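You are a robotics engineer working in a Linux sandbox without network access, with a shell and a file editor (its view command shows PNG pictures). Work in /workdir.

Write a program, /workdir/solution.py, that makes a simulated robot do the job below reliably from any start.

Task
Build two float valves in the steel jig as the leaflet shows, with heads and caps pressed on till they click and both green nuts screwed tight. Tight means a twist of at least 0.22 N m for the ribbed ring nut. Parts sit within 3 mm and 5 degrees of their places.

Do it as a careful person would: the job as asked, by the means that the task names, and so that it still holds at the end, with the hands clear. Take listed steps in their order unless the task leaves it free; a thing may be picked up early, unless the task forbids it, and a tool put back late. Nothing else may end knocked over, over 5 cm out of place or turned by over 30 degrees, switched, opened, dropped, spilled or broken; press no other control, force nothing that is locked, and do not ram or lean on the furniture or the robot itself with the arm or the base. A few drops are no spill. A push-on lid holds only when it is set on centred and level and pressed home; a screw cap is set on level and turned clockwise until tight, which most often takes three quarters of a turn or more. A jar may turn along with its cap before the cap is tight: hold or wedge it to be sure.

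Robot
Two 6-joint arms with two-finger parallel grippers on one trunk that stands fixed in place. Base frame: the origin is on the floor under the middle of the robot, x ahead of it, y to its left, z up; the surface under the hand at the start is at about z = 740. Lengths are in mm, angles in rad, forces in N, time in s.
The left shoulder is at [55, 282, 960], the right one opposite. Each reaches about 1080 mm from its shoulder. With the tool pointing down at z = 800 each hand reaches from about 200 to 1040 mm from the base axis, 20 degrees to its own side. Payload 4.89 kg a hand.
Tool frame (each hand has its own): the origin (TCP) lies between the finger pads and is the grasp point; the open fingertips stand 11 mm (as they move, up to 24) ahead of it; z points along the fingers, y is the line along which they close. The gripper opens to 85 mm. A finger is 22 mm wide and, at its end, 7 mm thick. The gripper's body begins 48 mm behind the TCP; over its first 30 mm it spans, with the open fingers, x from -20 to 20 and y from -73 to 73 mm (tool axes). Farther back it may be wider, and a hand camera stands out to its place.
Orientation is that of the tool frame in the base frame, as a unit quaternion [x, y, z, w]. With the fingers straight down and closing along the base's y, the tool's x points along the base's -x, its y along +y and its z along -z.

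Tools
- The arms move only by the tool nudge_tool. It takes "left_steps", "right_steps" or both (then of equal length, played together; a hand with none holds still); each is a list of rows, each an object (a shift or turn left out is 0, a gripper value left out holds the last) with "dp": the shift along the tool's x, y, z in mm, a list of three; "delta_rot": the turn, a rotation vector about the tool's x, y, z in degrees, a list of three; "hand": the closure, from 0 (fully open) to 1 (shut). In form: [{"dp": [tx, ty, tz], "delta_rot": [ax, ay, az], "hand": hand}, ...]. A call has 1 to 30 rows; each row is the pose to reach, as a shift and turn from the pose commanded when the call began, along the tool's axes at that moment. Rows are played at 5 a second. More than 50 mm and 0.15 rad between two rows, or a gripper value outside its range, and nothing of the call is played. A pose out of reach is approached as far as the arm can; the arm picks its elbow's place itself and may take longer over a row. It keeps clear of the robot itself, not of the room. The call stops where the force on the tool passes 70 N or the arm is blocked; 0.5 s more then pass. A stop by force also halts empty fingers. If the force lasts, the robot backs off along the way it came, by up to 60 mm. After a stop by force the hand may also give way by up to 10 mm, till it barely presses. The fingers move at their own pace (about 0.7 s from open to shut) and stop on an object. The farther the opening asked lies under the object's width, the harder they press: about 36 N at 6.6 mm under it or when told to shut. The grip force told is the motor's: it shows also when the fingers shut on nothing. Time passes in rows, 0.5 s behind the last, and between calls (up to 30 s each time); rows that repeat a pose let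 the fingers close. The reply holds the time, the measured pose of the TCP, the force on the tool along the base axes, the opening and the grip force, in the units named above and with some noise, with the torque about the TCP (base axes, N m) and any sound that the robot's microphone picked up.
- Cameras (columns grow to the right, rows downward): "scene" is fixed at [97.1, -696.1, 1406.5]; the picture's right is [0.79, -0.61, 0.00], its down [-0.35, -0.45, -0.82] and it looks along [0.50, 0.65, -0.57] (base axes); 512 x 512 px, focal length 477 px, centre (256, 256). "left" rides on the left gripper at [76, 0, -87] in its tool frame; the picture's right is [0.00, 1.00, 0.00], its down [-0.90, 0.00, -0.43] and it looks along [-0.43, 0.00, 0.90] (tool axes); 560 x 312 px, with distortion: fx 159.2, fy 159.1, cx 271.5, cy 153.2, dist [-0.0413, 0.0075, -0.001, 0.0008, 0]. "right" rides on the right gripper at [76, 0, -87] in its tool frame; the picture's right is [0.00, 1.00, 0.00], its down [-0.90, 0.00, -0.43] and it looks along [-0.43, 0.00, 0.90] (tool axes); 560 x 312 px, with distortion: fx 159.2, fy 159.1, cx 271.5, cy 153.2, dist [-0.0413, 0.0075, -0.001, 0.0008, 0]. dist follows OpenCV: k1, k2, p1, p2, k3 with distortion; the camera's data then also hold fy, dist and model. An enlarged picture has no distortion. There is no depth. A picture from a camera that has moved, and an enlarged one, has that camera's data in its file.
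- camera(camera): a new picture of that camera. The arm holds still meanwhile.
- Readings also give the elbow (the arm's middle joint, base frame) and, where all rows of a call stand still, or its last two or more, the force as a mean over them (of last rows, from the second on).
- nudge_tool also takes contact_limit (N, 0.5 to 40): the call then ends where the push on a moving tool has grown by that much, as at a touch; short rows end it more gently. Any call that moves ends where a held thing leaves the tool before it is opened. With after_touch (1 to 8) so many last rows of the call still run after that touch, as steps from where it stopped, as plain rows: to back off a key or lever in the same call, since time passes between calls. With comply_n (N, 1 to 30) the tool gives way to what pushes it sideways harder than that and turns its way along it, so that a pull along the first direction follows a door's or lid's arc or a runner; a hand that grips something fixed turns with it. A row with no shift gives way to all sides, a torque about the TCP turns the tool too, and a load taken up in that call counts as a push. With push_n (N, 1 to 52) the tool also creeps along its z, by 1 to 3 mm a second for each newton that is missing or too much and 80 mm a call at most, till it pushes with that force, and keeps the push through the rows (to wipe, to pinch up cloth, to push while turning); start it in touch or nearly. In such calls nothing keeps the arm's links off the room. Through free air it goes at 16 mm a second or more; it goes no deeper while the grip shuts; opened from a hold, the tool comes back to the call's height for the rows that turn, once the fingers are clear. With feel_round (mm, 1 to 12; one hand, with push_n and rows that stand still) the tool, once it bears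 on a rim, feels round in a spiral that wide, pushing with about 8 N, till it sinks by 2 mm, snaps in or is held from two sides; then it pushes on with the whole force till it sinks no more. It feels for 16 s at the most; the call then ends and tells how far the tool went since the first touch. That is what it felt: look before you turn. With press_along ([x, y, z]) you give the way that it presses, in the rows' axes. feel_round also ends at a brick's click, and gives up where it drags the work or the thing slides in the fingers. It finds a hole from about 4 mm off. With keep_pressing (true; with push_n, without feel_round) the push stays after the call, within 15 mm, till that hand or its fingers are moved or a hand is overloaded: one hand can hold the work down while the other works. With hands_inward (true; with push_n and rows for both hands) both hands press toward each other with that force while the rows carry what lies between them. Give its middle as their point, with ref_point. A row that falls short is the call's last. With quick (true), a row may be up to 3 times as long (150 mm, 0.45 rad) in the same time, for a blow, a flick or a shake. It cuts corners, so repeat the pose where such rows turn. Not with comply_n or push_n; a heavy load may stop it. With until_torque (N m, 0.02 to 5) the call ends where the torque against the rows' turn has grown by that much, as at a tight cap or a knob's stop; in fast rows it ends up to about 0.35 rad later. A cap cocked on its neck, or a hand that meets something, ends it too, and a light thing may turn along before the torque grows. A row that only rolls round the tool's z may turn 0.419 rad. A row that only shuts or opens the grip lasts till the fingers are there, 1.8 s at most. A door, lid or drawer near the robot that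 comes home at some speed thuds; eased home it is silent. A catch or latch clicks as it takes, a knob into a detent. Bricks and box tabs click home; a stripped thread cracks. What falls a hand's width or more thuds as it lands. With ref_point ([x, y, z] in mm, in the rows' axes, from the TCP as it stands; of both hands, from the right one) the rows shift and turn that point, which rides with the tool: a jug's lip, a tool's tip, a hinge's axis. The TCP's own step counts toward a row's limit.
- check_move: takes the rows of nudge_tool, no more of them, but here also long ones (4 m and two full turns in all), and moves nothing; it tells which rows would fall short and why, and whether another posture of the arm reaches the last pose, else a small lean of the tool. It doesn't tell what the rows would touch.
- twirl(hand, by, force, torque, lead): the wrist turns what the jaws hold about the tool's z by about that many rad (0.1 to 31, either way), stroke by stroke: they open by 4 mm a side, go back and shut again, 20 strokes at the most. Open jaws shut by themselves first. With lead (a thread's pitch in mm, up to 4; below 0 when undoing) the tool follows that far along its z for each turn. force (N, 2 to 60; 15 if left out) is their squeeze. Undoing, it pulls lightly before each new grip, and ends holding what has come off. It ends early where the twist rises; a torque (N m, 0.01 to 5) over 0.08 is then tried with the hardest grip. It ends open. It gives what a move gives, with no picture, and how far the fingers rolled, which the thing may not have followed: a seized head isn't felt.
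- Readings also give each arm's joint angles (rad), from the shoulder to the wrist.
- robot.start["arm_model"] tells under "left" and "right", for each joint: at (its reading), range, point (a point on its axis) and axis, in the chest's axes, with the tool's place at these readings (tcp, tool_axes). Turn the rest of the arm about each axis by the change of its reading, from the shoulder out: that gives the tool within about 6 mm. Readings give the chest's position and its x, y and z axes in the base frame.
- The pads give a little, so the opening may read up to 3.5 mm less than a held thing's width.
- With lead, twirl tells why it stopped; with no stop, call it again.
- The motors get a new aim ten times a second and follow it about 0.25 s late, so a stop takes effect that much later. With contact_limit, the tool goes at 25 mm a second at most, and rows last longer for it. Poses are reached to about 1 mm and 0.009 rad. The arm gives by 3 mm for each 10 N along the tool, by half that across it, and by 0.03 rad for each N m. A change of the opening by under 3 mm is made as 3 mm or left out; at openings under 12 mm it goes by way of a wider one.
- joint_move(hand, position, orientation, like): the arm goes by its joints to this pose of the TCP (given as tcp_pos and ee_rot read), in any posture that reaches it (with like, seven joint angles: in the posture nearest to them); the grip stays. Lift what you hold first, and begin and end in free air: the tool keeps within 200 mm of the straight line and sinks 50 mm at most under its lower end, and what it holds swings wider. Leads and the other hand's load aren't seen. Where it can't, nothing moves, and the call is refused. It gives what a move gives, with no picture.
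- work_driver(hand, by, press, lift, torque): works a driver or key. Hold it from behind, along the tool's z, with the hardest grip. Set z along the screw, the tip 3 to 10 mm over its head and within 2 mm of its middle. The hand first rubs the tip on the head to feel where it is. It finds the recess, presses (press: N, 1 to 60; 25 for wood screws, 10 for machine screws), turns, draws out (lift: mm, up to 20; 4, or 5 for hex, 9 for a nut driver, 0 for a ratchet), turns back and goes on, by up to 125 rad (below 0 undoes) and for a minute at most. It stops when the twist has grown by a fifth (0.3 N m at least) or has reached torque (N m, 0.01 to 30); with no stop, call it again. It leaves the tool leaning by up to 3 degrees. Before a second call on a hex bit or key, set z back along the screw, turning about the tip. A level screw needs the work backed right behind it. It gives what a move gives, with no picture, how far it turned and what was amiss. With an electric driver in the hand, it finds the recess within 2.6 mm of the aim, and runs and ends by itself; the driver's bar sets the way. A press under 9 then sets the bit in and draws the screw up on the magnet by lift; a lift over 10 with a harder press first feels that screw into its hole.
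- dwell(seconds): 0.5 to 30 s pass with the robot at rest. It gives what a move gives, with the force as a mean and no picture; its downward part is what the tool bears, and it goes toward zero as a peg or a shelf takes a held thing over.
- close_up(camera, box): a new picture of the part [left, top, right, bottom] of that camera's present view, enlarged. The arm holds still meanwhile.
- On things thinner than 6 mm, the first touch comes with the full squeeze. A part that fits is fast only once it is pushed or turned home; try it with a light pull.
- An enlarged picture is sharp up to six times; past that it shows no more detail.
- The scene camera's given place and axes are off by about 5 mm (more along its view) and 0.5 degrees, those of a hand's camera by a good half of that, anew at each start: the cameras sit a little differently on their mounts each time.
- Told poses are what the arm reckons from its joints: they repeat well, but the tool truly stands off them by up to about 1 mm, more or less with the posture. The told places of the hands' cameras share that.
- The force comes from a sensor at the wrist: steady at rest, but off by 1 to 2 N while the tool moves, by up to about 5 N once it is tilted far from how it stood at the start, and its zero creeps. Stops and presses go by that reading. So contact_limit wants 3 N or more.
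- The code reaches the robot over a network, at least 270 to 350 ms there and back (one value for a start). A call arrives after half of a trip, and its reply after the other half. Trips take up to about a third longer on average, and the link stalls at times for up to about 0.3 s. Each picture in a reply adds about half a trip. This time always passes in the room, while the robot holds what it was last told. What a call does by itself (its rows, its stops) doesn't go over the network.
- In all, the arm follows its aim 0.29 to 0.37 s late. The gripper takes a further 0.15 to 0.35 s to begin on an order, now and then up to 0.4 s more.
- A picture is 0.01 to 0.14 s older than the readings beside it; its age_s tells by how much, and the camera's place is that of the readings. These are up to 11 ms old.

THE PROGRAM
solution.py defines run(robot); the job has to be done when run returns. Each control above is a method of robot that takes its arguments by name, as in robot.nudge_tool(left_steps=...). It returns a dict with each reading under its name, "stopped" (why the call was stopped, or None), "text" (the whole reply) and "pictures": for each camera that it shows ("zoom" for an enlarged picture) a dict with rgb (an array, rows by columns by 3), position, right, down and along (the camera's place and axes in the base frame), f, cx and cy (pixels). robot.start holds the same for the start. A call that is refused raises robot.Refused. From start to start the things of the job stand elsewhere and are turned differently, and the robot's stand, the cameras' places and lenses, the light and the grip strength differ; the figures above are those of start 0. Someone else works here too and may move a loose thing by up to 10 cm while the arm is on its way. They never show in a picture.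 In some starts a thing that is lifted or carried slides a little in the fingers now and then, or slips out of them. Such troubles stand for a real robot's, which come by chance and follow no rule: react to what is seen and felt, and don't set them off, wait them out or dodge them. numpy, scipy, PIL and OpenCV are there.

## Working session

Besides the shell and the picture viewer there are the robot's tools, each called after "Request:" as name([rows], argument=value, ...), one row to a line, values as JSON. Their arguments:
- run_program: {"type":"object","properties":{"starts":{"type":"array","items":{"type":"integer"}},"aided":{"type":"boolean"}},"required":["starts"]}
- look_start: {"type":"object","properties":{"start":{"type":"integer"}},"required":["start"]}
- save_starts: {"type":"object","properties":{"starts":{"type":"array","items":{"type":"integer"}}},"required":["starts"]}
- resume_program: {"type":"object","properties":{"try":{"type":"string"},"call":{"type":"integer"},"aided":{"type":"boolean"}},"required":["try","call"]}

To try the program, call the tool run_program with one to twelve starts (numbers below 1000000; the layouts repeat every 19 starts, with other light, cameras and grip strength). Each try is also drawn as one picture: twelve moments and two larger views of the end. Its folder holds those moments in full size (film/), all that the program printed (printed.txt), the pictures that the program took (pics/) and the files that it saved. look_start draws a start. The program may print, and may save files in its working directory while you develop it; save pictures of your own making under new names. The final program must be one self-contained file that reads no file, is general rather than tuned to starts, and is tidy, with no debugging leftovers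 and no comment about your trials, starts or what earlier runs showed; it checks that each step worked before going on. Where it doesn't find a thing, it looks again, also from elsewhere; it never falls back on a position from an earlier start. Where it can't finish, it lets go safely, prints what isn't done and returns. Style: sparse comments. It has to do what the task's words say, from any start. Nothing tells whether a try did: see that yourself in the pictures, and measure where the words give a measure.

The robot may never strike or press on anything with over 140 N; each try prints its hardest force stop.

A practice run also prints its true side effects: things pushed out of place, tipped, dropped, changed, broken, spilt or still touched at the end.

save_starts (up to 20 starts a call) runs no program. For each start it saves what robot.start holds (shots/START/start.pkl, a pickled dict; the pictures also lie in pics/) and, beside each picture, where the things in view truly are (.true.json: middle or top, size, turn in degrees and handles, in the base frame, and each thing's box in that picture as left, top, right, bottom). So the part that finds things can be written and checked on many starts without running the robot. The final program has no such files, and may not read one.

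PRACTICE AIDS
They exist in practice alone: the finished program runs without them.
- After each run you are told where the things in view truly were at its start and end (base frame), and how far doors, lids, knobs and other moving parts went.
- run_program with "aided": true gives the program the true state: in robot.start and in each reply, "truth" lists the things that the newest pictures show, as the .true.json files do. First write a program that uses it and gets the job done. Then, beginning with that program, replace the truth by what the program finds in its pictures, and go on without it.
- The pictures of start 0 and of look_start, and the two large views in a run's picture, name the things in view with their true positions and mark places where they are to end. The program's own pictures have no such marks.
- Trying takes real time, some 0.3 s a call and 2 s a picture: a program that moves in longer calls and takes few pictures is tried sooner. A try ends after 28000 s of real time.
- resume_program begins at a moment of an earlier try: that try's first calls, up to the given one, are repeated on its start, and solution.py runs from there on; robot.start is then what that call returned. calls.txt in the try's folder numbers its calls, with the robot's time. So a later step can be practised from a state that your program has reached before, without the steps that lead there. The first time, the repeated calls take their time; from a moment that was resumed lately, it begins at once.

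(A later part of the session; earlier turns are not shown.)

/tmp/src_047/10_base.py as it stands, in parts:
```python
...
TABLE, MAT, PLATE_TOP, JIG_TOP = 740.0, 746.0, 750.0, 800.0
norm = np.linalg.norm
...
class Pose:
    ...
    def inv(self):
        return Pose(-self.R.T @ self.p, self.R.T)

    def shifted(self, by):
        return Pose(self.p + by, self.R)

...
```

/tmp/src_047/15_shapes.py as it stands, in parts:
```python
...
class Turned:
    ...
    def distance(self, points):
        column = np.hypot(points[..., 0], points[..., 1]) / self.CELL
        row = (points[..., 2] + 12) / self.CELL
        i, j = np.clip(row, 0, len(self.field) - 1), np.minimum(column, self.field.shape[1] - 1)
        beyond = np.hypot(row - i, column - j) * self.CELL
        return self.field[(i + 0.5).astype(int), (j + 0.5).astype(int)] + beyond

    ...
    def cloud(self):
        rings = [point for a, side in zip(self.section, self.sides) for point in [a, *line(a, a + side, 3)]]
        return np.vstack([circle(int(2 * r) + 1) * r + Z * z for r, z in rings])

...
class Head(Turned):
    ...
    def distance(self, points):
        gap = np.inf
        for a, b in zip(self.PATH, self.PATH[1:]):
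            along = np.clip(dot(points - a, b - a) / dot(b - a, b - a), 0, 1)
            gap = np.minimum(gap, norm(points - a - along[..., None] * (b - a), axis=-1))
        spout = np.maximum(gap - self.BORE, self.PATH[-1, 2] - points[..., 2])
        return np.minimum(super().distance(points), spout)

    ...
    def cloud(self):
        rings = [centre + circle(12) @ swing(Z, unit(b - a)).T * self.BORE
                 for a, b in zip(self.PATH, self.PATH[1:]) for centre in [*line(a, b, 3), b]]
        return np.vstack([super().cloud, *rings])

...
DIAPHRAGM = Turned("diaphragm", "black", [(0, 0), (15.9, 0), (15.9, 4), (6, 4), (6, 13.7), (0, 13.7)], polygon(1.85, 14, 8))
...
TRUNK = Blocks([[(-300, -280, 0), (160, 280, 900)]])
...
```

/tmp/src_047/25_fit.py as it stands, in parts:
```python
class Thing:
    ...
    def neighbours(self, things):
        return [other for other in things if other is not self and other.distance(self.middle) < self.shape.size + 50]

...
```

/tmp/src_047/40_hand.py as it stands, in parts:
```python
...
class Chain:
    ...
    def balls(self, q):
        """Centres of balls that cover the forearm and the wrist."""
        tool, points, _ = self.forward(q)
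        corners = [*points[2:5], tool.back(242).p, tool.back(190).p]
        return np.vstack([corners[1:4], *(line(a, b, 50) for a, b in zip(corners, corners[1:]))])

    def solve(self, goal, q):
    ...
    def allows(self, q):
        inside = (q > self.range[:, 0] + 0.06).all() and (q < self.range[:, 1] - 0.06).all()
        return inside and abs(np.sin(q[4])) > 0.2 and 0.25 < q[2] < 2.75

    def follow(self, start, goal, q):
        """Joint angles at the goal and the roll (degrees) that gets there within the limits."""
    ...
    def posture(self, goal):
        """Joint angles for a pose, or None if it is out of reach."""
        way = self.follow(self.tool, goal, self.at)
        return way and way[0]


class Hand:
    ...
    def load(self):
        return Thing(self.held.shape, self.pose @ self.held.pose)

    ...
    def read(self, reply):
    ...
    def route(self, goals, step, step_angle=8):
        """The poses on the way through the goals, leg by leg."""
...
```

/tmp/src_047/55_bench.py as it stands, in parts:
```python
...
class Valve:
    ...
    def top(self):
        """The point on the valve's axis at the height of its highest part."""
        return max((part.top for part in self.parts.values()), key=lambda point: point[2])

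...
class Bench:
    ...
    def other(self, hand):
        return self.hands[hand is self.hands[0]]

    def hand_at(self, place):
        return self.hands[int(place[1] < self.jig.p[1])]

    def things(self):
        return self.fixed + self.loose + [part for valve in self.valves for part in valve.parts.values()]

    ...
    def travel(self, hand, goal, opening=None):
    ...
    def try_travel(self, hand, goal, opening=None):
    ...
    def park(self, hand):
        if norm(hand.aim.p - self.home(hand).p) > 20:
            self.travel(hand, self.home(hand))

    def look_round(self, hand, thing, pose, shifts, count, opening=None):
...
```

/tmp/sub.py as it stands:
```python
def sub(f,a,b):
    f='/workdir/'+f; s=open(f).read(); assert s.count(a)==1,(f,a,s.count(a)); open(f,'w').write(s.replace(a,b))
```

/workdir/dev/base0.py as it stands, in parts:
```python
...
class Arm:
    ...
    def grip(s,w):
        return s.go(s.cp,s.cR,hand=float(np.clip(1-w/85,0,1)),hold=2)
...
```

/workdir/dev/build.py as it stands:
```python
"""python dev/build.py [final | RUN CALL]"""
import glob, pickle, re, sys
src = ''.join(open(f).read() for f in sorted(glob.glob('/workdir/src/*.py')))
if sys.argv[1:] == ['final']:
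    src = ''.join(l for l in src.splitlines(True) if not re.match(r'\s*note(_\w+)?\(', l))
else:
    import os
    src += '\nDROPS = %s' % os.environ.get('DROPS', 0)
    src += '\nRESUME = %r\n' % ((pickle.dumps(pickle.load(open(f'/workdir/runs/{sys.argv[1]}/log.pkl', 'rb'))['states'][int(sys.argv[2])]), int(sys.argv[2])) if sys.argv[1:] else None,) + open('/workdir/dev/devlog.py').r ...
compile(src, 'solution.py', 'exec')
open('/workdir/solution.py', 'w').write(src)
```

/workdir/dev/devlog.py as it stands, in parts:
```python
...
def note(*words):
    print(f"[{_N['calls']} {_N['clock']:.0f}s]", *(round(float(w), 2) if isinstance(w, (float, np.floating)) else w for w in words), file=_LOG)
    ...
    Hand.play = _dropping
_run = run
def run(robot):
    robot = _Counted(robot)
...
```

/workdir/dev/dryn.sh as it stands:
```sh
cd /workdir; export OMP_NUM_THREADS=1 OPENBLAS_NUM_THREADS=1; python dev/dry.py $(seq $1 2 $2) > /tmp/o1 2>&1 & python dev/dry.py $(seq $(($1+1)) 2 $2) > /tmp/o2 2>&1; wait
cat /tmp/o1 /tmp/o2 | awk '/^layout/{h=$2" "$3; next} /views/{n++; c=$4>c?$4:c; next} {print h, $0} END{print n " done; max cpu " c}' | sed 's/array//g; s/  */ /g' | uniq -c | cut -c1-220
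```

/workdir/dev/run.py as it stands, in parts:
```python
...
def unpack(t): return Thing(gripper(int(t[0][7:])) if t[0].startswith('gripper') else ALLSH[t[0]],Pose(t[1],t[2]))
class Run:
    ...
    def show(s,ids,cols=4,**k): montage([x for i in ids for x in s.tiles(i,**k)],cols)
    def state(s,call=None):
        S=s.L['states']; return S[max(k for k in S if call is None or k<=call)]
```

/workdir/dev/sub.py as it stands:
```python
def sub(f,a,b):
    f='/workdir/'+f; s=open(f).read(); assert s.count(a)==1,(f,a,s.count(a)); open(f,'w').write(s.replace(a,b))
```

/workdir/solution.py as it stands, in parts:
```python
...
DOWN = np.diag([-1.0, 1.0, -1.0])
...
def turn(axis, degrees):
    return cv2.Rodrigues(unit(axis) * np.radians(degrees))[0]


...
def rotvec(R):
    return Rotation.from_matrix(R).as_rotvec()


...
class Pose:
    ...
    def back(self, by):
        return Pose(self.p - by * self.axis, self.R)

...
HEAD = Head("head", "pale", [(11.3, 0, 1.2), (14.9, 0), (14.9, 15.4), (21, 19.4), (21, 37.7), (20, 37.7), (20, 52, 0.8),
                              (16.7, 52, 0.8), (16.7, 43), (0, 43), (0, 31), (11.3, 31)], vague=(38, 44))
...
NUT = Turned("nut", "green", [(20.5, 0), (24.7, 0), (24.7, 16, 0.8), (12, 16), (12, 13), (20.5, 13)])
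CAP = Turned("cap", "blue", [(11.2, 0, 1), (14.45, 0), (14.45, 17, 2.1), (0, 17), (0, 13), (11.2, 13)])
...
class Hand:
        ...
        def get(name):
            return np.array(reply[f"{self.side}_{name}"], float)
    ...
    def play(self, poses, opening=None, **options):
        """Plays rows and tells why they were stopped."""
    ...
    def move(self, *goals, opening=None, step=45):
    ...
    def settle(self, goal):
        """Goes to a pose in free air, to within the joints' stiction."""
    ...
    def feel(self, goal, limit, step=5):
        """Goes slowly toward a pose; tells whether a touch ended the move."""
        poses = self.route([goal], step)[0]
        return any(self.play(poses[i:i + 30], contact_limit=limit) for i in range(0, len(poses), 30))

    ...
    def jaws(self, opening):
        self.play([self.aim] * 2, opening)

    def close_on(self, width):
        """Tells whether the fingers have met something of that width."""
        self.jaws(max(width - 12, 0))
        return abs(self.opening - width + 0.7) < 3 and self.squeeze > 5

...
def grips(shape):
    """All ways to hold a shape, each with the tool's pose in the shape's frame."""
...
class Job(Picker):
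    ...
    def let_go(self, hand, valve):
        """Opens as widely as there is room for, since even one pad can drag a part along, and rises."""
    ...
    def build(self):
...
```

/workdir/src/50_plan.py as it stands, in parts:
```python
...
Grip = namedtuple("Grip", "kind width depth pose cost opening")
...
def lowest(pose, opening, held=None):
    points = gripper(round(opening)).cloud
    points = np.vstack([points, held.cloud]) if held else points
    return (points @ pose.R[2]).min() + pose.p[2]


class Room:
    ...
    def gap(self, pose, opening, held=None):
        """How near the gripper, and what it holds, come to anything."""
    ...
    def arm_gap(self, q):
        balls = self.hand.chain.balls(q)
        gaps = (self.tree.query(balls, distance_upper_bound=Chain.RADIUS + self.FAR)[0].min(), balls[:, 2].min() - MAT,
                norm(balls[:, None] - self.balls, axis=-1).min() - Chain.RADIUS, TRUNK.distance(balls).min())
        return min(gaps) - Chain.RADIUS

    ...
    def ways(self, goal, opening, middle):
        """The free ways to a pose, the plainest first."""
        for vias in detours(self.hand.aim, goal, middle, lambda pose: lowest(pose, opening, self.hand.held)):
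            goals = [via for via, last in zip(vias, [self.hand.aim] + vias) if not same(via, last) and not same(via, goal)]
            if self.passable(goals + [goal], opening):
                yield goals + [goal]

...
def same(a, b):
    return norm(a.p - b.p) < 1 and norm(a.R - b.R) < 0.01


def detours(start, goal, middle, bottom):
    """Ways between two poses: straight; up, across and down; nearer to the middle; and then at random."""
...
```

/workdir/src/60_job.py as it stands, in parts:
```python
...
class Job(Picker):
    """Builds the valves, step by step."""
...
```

View /workdir/runs/048_start99/film.png

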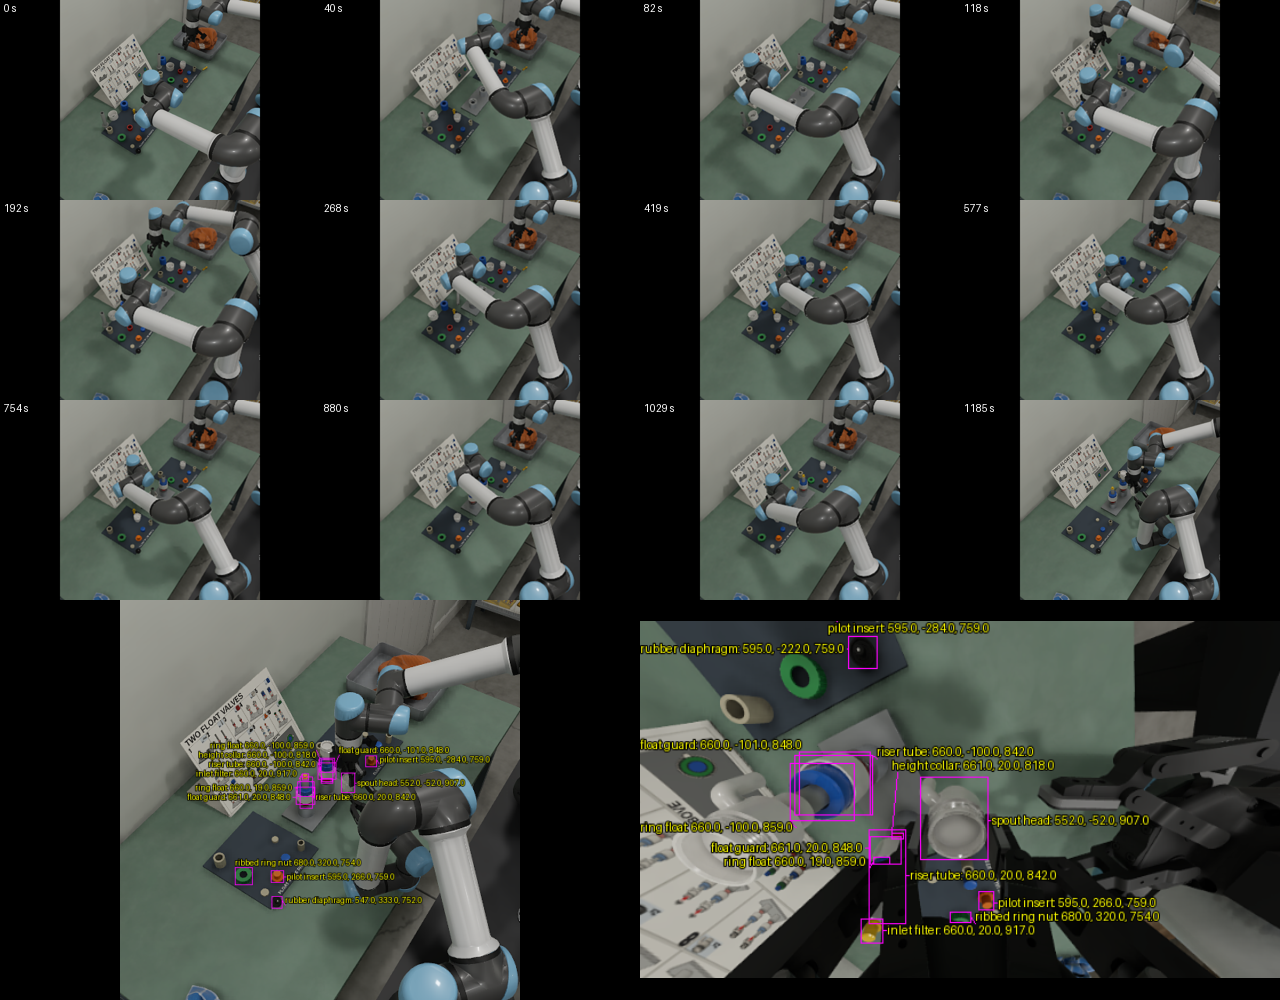

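```bash
cd /workdir && cat >> dev/run.py <<'EOF'
class Stub:
    Refused=KeyError
def job_at(R,call=None):
    st=R.state(call); rb=Stub(); base=pickle.load(open('/workdir/shots/0/start.pkl','rb')); rb.start=dict(base,**st['start']); job=Job(rb)
    for h,s in zip(job.hands,st['hands']):
        h.mount,h.bias,h.width=Pose(*s['mount']),s['bias'],s['width']; h.aim=h.pose=Pose(*s['aim']); h.q=h.chain.posture(h.aim)
        h.held=s['held'] and unpack(s['held']); h.grip=s['grip'] and Grip(*s['grip'])._replace(pose=Pose(*s['grip'][3]))
        h.opening=h.width or (h.grip.opening if h.grip else 85)
    job.jig,job.fixed,job.loose=Pose(*st['jig']),[unpack(t) for t in st['fixed']],[unpack(t) for t in st['loose']]; job.leaflet=job.fixed[0]
    for name,parts in st['valves']:
        parts=[unpack(t) for t in parts]; job.valves.append(Valve(name,parts[0])); job.valves[-1].parts={t.shape:t for t in parts}
    return job
EOF
cat > /tmp/t.py <<'EOF'
exec(open('/workdir/dev/run.py').read())
R=Run('048_start99'); job=job_at(R); L,Rr=job.hands
room=job.room(L)
print(L.aim.p,L.aim.axis,L.aim.R[:,0],L.q,L.opening,'gap',room.gap(L.aim,L.opening),'arm',room.arm_gap(L.q))
b=L.chain.balls(L.q); print(b.round()); print('tree',room.tree.query(b)[0].min()-62,'floor',b[:,2].min()-MAT-62,'other',norm(b[:,None]-room.balls,axis=-1).min()-124,'trunk',TRUNK.distance(b).min()-62)
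print(L.chain.range)
home=job.home(L); print(home.p, L.chain.posture(home), L.chain.follow(L.aim,home,L.q))
for dz in (10,20,40,80,120):
    p=L.aim.shifted(Z*dz); q=L.chain.solve(p,L.q); print(dz,room.gap(p,L.opening),room.arm_gap(q),L.chain.allows(q))
t=time.time(); w=next(room.ways(home,L.opening,job.jig.p+[-50,150,250]),None); print(w and [g.p for g in w],time.time()-t)
EOF
python /tmp/t.py; grep -n "CHECK" runs/048_start99/log.txt | head -3
```

```text
[484.47 -15.04 930.  ] [ 0.91 -0.42 -0.  ] [-0.  0. -1.] [0.67 0.91 2.15 4.63 1.8  0.  ] 53 gap 20.09249555754302 arm 22.102437202743204
[[ 344.  187.  830.]
 [ 265.   87.  830.]
 [ 265.   87.  930.]
 [ 321.  205. 1196.]
 [ 324.  203. 1148.]
 [ 327.  201. 1099.]
 [ 330.  198. 1050.]
 [ 333.  196. 1001.]
 [ 336.  193.  952.]
 [ 339.  191.  903.]
 [ 342.  188.  855.]
 [ 331.  170.  830.]
 [ 304.  137.  830.]
 [ 278.  104.  830.]
 [ 265.   87.  855.]
 [ 265.   87.  905.]
 [ 289.   76.  930.]]
tree 163.35412529412326 floor 22.102437202743204 other 196.08357492617796 trunk 43.1399274241636
[[-2.97  2.97]
 [-1.66  1.95]
 [ 0.03  2.86]
 [-1.15  4.76]
 [-2.97  2.97]
 [-3.05  3.05]]
[ 590.23  291.29 1050.  ] [-0.01  0.11  1.69  1.8   1.57 -0.01] (array([-0.01,  0.11,  1.69,  1.8 ,  1.57, -0.01]), np.float64(-25.0))
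10 14.723896093824608 31.934783725398347 True
20 12.995020323012637 41.80705118055869 True
40 11.662228863365149 43.14500528505073 True
80 5.317389302435572 43.609868082380004 True
120 7.820493851608202 54.52264572386616 True
None 2.2031078338623047
```

```bash
cd /workdir && cat > /tmp/t.py <<'EOF'
exec(open('/workdir/dev/run.py').read())
from collections import Counter
R=Run('048_start99'); job=job_at(R); L,Rr=job.hands
def why(room,goals,opening):
    hand=room.hand; q=hand.q
    try: legs=hand.route(goals,20)
    except OutOfReach: return 'reach'
    ends=[(end.p[:2],min(room.gap(end,opening,hand.held)-1.5,6)) for end in (hand.aim,goals[-1])]
    for i,leg in enumerate(legs):
      for pose in leg:
        margin=min(18,*(gap+0.25*norm(pose.p[:2]-place) for place,gap in ends))
        q=hand.chain.solve(pose,q)
        if q is None: return 'ik'
        if room.gap(pose,opening,hand.held)<margin: return f'gap{i}'
        if room.arm_gap(q)<5:
            b=L.chain.balls(q); g=[room.tree.query(b)[0].min()-62,b[:,2].min()-MAT-62,norm(b[:,None]-room.balls,axis=-1).min()-124,TRUNK.distance(b).min()-62]
            return f'arm{i}_{np.argmin(g)}'
    return 'ok'
room=job.room(L); home=job.home(L); C=Counter(); k=0
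for vias in detours(L.aim,home,job.jig.p+[-50,150,250],lambda p: lowest(p,53)):
    goals=[via for via,last in zip(vias,[L.aim]+vias) if not same(via,last) and not same(via,home)]
    w=why(room,goals+[home],53); C[w]+=1; k+=1
    if k<30: print(w,[g.p.round() for g in goals])
print(C)
print('right can go home', next(job.room(Rr).ways(job.home(Rr),Rr.opening,job.jig.p+[-50,-150,250]),None) is not None)
Rr.aim=Rr.pose=job.home(Rr); Rr.q=Rr.chain.posture(Rr.aim)
w=next(job.room(L).ways(home,53,job.jig.p+[-50,150,250]),None); print(w and [g.p for g in w])
EOF
python /tmp/t.py
```

```text
gap0 []
gap0 []
gap0 [array([ 590.,  291., 1050.])]
gap0 [array([484., -15., 930.])]
gap1 [array([484., -15., 965.])]
gap1 [array([484., -15., 965.]), array([ 590.,  291., 1050.])]
gap1 [array([484., -15., 965.]), array([484., -15., 965.])]
gap0 [array([ 484.,  -15., 1000.])]
gap0 [array([ 484.,  -15., 1000.]), array([ 590.,  291., 1050.])]
gap0 [array([ 484.,  -15., 1000.]), array([ 484.,  -15., 1000.])]
gap0 [array([ 484.,  -15., 1035.])]
gap0 [array([ 484.,  -15., 1035.]), array([ 590.,  291., 1050.])]
gap0 [array([ 484.,  -15., 1035.]), array([ 484.,  -15., 1035.])]
gap0 [array([ 484.,  -15., 1070.]), array([ 590.,  291., 1070.])]
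gap0 [array([ 484.,  -15., 1070.]), array([ 590.,  291., 1070.]), array([ 590.,  291., 1070.])]
gap0 [array([ 484.,  -15., 1070.]), array([ 484.,  -15., 1070.]), array([ 590.,  291., 1070.])]
gap0 [array([ 484.,  -15., 1105.]), array([ 590.,  291., 1105.])]
gap0 [array([ 484.,  -15., 1105.]), array([ 590.,  291., 1105.]), array([ 590.,  291., 1105.])]
gap0 [array([ 484.,  -15., 1105.]), array([ 484.,  -15., 1105.]), array([ 590.,  291., 1105.])]
gap0 [array([ 484.,  -15., 1140.]), array([ 590.,  291., 1140.])]
gap0 [array([ 484.,  -15., 1140.]), array([ 590.,  291., 1140.]), array([ 590.,  291., 1140.])]
gap0 [array([ 484.,  -15., 1140.]), array([ 484.,  -15., 1140.]), array([ 590.,  291., 1140.])]
gap0 [array([ 484.,  -15., 1175.]), array([ 590.,  291., 1175.])]
gap0 [array([ 484.,  -15., 1175.]), array([ 590.,  291., 1175.]), array([ 590.,  291., 1175.])]
gap0 [array([ 484.,  -15., 1175.]), array([ 484.,  -15., 1175.]), array([ 590.,  291., 1175.])]
gap0 [array([522.,  23., 930.]), array([596., 237., 930.])]
reach [array([522.,  23., 930.]), array([596., 237., 930.]), array([596., 237., 930.])]
gap0 [array([522.,  23., 930.]), array([522.,  23., 930.]), array([596., 237., 930.])]
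gap0 [array([522.,  23., 965.]), array([596., 237., 965.])]
Counter({'gap0': 162, 'reach': 27, 'arm0_3': 21, 'gap1': 11})
right can go home True
[array([ 590.23,  291.29, 1050.  ])]
```

```bash
cd /workdir && cat > /tmp/t.py <<'EOF'
exec(open('/workdir/dev/run.py').read())
R=Run('048_start96'); job=job_at(R); 
d=[t for t in job.loose if t.shape is DIAPHRAGM][0]
print(d.middle,d.pose.axis,d.cloud[:,2].min(), 'leaflet local',job.leaflet.pose.inv()@d.middle, job.leaflet.pose.p)
for o in d.neighbours(job.things()): print(getattr(o.shape,'name','x'),o.middle,o.distance(d.cloud).min())
R.show([95],cols=3)
EOF
python /tmp/t.py
```

```text
[ 863.45 -288.34  747.76] [-0.68 -0.13 -0.72] 738.7494541814995 leaflet local [  11.56 -222.53  -13.72] [849.94 -65.52 744.38]
x [925.52 -66.83 872.22] 0.5503196038895908
```

View /tmp/a.png

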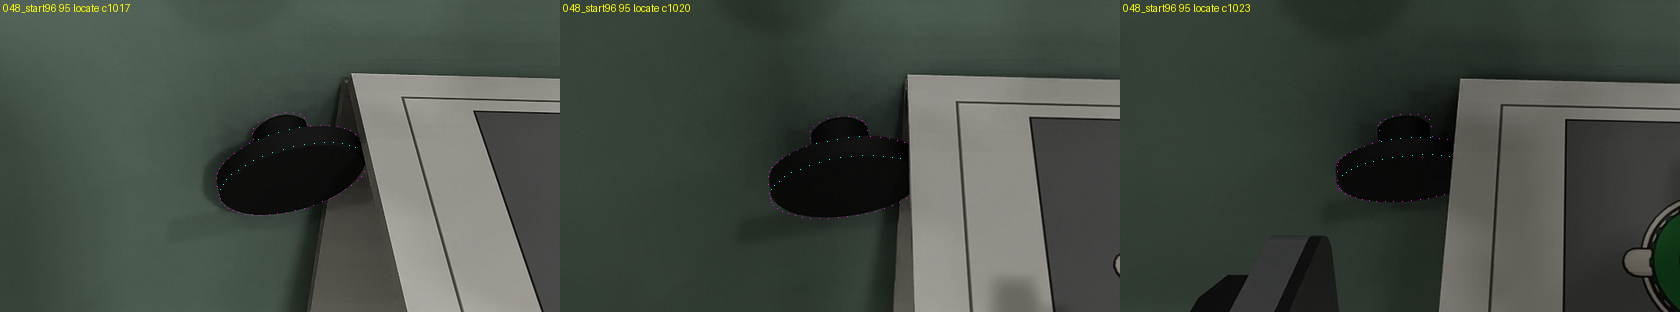

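```bash
cd /workdir && for s in 95 97 98 100 101 102 103 104 105 106; do echo "== $s"; grep "true up\|inspect cap\|inspect diaph" runs/048_start$s/log.txt | grep -v " fit " | tail -8 | sed 's/array//g; s/  */ /g' | cut -c1-110 | grep -v "inspect" ; done; grep "mate \[\|inspect [a-z]* [lr]\|true up\|swivel" runs/048_start104/log.txt | tail -22 | cut -c1-130
```

```text
== 95
[1235 1980s] true up left 3.16 lean 1.04 [ 0.4 -1.2]
[1252 2011s] true up left -0.06 lean 0.87 [ 0.5 -1. ]
[1260 2025s] true up right -5.8 lean 0.5 [ 0.3 -0.6]
[1277 2056s] true up right -0.26 lean 0.46 [ 0.6 -0. ]
== 97
[1112 1532s] true up right 0.38 lean 0.74 [-0.5 -0.3]
[1556 2312s] true up left -9.68 lean 0.86 [-0.2 -1. ]
[1569 2336s] true up left -0.43 lean 0.66 [-0. -0.8]
[1577 2349s] true up right -1.76 lean 1.19 [1.4 0.5]
== 98
[893 1326s] true up right -0.32 lean 0.41 [-0.3 0. ]
[1399 2211s] true up left -4.76 lean 1.13 [-0.3 -1.3]
[1416 2242s] true up left -0.1 lean 1.35 [-0.7 -1.5]
[1424 2256s] true up right -1.72 lean 0.47 [ 0.2 -0.5]
== 100
[1167 1730s] true up right 1.17 lean 0.82 [-0.3 -0.6]
[1721 2782s] true up left 1.48 lean 0.75 [0.9 0.3]
[1729 2796s] true up right 1.79 lean 1.9 [ 1.5 -1.8]
[1743 2821s] true up right 1.43 lean 0.53 [ 0.1 -0.6]
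== 101
[840 1139s] true up left -0.2 lean 0.44 [0.2 0.2]
[848 1153s] true up right -0.01 lean 0.19 [-0.1 0.1]
[1265 1903s] true up left 0.43 lean 0.84 [ 0.8 -0.6]
[1273 1916s] true up right -0.26 lean 1.1 [ 1.3 -0.4]
== 102
[1505 2307s] true up left -1.84 lean 1.56 [-1.2 -1.5]
[1522 2338s] true up left -0.03 lean 1.37 [-1. -1.4]
[1530 2352s] true up right 2.67 lean 1.22 [ 1.5 -0.2]
[1547 2383s] true up right 0.11 lean 1.47 [ 1.8 -0.5]
[1564 2411s] true up right 0.28 lean 0.35 [ 0.4 -0.2]
== 103
[1314 1879s] true up left -3.69 lean 0.79 [ 0.6 -0.8]
[1329 1905s] true up left -0.01 lean 0.69 [ 0.5 -0.7]
[1337 1918s] true up right -2.93 lean 0.87 [ 0.4 -1. ]
[1350 1941s] true up right 0.23 lean 0.85 [ 0.5 -0.9]
== 104
[1326 2032s] true up left -9.99 lean 1.4 [-0.2 -1.7]
[1339 2056s] true up left -0.83 lean 1.37 [ 0.4 -1.6]
[1347 2070s] true up right -3.51 lean 0.36 [-0.4 0.2]
[1360 2094s] true up right -0.05 lean 0.41 [-0.2 0.5]
== 105
[1406 2200s] true up left -6.16 lean 0.57 [-0. -0.7]
[1422 2229s] true up left -0.13 lean 0.59 [-0.2 -0.7]
[1430 2242s] true up right -0.57 lean 1.46 [ 0.3 -1.8]
[1447 2273s] true up right -0.79 lean 0.31 [ 0.2 -0.3]
== 106
[1520 2369s] true up left -1.87 lean 0.51 [-0.3 -0.5]
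[1537 2401s] true up left 0.26 lean 0.49 [ 0.1 -0.6]
[1545 2415s] true up right 10.37 lean 1.5 [ 1.5 -1. ]
[1562 2446s] true up right 0.62 lean 1.39 [ 1.1 -1.3]
[829 1153s] mate [610.  -30.3 961. ] [610.3 -30.1 960.9]
[846 1175s] inspect diaphragm left [-0.4  0.4 -0.2] 0.75 free [ 0.2  0.  -0.6] 0.41 0.77
[870 1209s] mate [ 610.3 -150.4  961. ] [ 610.  -150.6  960.9]
[887 1230s] inspect diaphragm right [-0.1  0.6  0. ] 0.71 free [ 0.   0.  -0.1] 0.35 0.69
[944 1302s] mate [ 610.  -150.6  960.9] [ 610.  -150.5  960.8]
[958 1320s] inspect insert right [-0.3  0.2  0. ] 0.77 free [ 0.  -0.  -0.1] 0.67 0.76
[985 1355s] mate [610.3 -30.1 960.9] [610.2 -30.3 960.7]
[1002 1377s] inspect insert left [-0.4  0.1  0. ] 0.8 free [ 0.   0.  -0.1] 0.38 0.78
[1065 1466s] mate [609.8 -30.1 983. ] [609.8 -30.1 983. ]
[1093 1607s] inspect nut left [ 0.2 -1.1 -0. ] 0.59 free [ 0.1 -0.1 -0.3] 1.93 0.63
[1161 1708s] mate [ 609.7 -150.3  983. ] [ 609.8 -150.5  982.9]
[1191 1854s] inspect nut right [ 0.5 -0.7  0. ] 0.63 free [ 0. -0.  0.] 0.68 0.64
[1251 1933s] mate [ 609.8 -150.5  982.9] [ 610.1 -151.   983. ]
[1273 1962s] inspect cap right [0.1 0.6 0. ] 0.58 free [-0.1 -0.   0.2] 1.14 0.57
[1300 1999s] mate [609.8 -30.1 983. ] [610.  -31.8 983. ]
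[1320 2025s] inspect cap left [0.5 0.  0. ] 0.53 free [ 0.2  0.1 -0.2] 3.24 0.5
[1326 2032s] true up left -9.99 lean 1.4 [-0.2 -1.7]
[1331 2046s] swivel -9.99 [ 10. -23. -10.] [-1.5 -1.2 -1.2]
[1339 2056s] true up left -0.83 lean 1.37 [ 0.4 -1.6]
[1347 2070s] true up right -3.51 lean 0.36 [-0.4  0.2]
[1352 2083s] swivel -3.51 [-9.  7.  4.] [ 1.   1.5 -0.8]
[1360 2094s] true up right -0.05 lean 0.41 [-0.2  0.5]
```

```bash
cd /workdir && cat > /tmp/e.py <<'EOF'
exec(open('/workdir/dev/sub.py').read())
sub('src/55_bench.py','''        if norm(hand.aim.p - self.home(hand).p) > 20:
            self.travel(hand, self.home(hand))
''','''        """Brings a hand home; if it is hemmed in, the other one goes first."""
        if norm(hand.aim.p - self.home(hand).p) > 20 and not self.try_travel(hand, self.home(hand)):
            for each in (self.other(hand), hand):
                self.travel(each, self.home(each))
''')
sub('dev/devlog.py','''_run = run
''','''if PROBE:
    _clear = Job.clear_away
    def _probe(self):
        Job.clear_away = _clear
        for valve in self.valves:
            if CAP not in valve.parts:
                continue
            hand = self.hand_at(valve.top); helper, head = self.other(hand), valve.parts[HEAD]
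            self.park(helper)
            grip = hand.grip = grips(NUT)[0]
            start = Pose(np.r_[head.top[:2], valve.parts[NUT].pose.p[2] + grip.pose.p[2]], DOWN)
            self.travel(hand, start.back(50), grip.opening); hand.settle(start.back(50)); hand.feel(start, 8, 10)
            hold = Pose([*head.top[:2], 926] - 7 * self.jig.R[:, 1], self.jig.R @ turn(Y, -80) @ DOWN).back(9.6)
            self.travel(helper, hold.back(70), 70); helper.settle(hold.back(70))
            if not helper.feel(hold, 8, 10) and helper.close_on(56) and hand.close_on(grip.width):
                base, t0, curve = hand.aim, hand.torque[2], []
                R0 = hand.pose.R
                for k in range(1, 16):
                    hand.play([Pose(base.p, base.R @ turn(Z, 0.7 * k))] * 3)
                    curve.append('%.1f:%.2f' % (np.degrees(rotvec(R0.T @ hand.pose.R))[2], hand.torque[2] - t0))
                    if abs(hand.torque[2] - t0) > 0.58:
                        break
                note('PROBE', valve.name, '%.2f' % t0, *curve)
            helper.jaws(70); helper.move(hold.back(70), step=15); self.park(helper); self.let_go(hand, valve)
        _clear(self)
    Job.clear_away = _probe
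_run = run
''')
sub('dev/build.py','''    src += '\\nDROPS = %s' % os.environ.get('DROPS', 0)''','''    src += '\\nDROPS, PROBE = %s, %s' % (os.environ.get('DROPS', 0), os.environ.get('PROBE', 0))''')
EOF
python /tmp/e.py && PROBE=1 DROPS=0.35 python dev/build.py && grep -n "^DROPS" solution.py; grep -h "twirl" runs/048_start10[0-3]/log.txt | grep True | cut -c1-140
```

```text
2047:DROPS, PROBE = 0.35, 1
[1555 2449s] twirl 6.72 True [658.3 -50.7 979.4] [  7. -11.  -5.] 55.2
[1611 2632s] twirl 6.96 True [659.2  69.5 978.6] [-28.  -1.   6.] 55.2
[1098 1578s] twirl 6.91 True [ 609.2 -150.6  978. ] [  6. -19.   1.] 55.2
[1156 1761s] twirl 6.91 True [610.7 -32.1 977.2] [10.  1. -1.] 55.2
[1339 1973s] twirl 6.95 True [ 610.8 -150.9  978.9] [ 2. -3.  2.] 55.2
[1392 2153s] twirl 6.82 True [609.9 -30.1 976.7] [ 8. -9. -5.] 55.2
[1146 1564s] twirl 7.03 True [ 661.  -152.7  979.4] [15. -3.  1.] 55.2
[1204 1742s] twirl 6.82 True [660.9 -32.5 978.2] [ 1. 18. -3.] 55.2
```

```bash
cd /workdir && bash dev/dryn.sh 0 37
```

```text
      1 22 3 slow way ('left', [([581., 120., 923.]), ([581., 120., 923.]), ([485., -90., 960.])]) 38
      1 3 3 slow way ('left', [([581., 120., 923.]), ([581., 120., 923.]), ([485., -90., 960.])]) 38
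      1 5 5 slow way ('left', [([705., 161., 997.]), ([535., -40., 997.]), ([535., -40., 960.])]) 8
      1 7 7 grip right diaphragm slant 5 24 [ 559.66 -236.72 778.36] 90 2
      1 9 9 grip right diaphragm slant 5 24 [ 576.09 -270.74 776.94] -34 23
      1 38 done; max cpu 63
```

```bash
cd /workdir && export OMP_NUM_THREADS=1 OPENBLAS_NUM_THREADS=1 && python -m cProfile -s cumtime dev/dry.py 3 2>&1 | grep -v "numpy\|scipy\|built-in" | head -32 | cut -c1-130
```

```text
layout 3 3 [610. -40. 800.]
    slow way ('left', [array([581., 120., 923.]), array([581., 120., 923.]), array([485., -90., 960.])]) 43
    views 18 cpu 88 calls 523 sim 1129 s spouts [0, 0]
         58388126 function calls (58372117 primitive calls) in 88.665 seconds

   Ordered by: cumulative time

   ncalls  tottime  percall  cumtime  percall filename:lineno(function)
        1    0.000    0.000   88.682   88.682 dry.py:1(<module>)
        1    0.000    0.000   87.368   87.368 <string>:2021(build)
       24    0.000    0.000   87.368    3.640 <string>:2004(persist)
       20    0.005    0.000   84.824    4.241 <string>:1980(add)
       20    0.000    0.000   78.036    3.902 <string>:1718(hold_by_top)
      108    0.044    0.000   70.495    0.653 <string>:1569(best_grip)
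      108    2.262    0.021   70.015    0.648 <string>:1310(best_grip)
        3    0.001    0.000   46.864   15.621 <string>:1704(hand_over)
        3    0.005    0.002   43.808   14.603 <string>:1680(offer)
    30598    9.158    0.000   43.034    0.001 <string>:1273(gap)
    77750   23.858    0.000   36.791    0.000 <string>:268(distance)
       20    0.001    0.000   31.036    1.552 <string>:1649(fetch)
       23    0.001    0.000   17.558    0.763 <string>:1613(take)
   422322    4.691    0.000   15.634    0.000 numeric.py:1556(cross)
   129568    0.319    0.000   14.197    0.000 <string>:79(swing)
   123427    0.402    0.000   13.905    0.000 <string>:1255(yaw_of)
  4747280   12.933    0.000   12.933    0.000 <string>:271(<genexpr>)
      228    0.005    0.000   11.736    0.051 <string>:1429(try_travel)
      283    0.008    0.000   11.591    0.041 <string>:1420(travel)
   249489    1.031    0.000   11.172    0.000 <string>:75(angle)
       23    0.001    0.000   10.337    0.449 <string>:1592(locate)
  1266966    2.575    0.000    9.947    0.000 numeric.py:1482(moveaxis)
       79    0.002    0.000    9.605    0.122 <string>:1444(look_round)
      566    0.007    0.000    7.027    0.012 <string>:1303(ways)
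```

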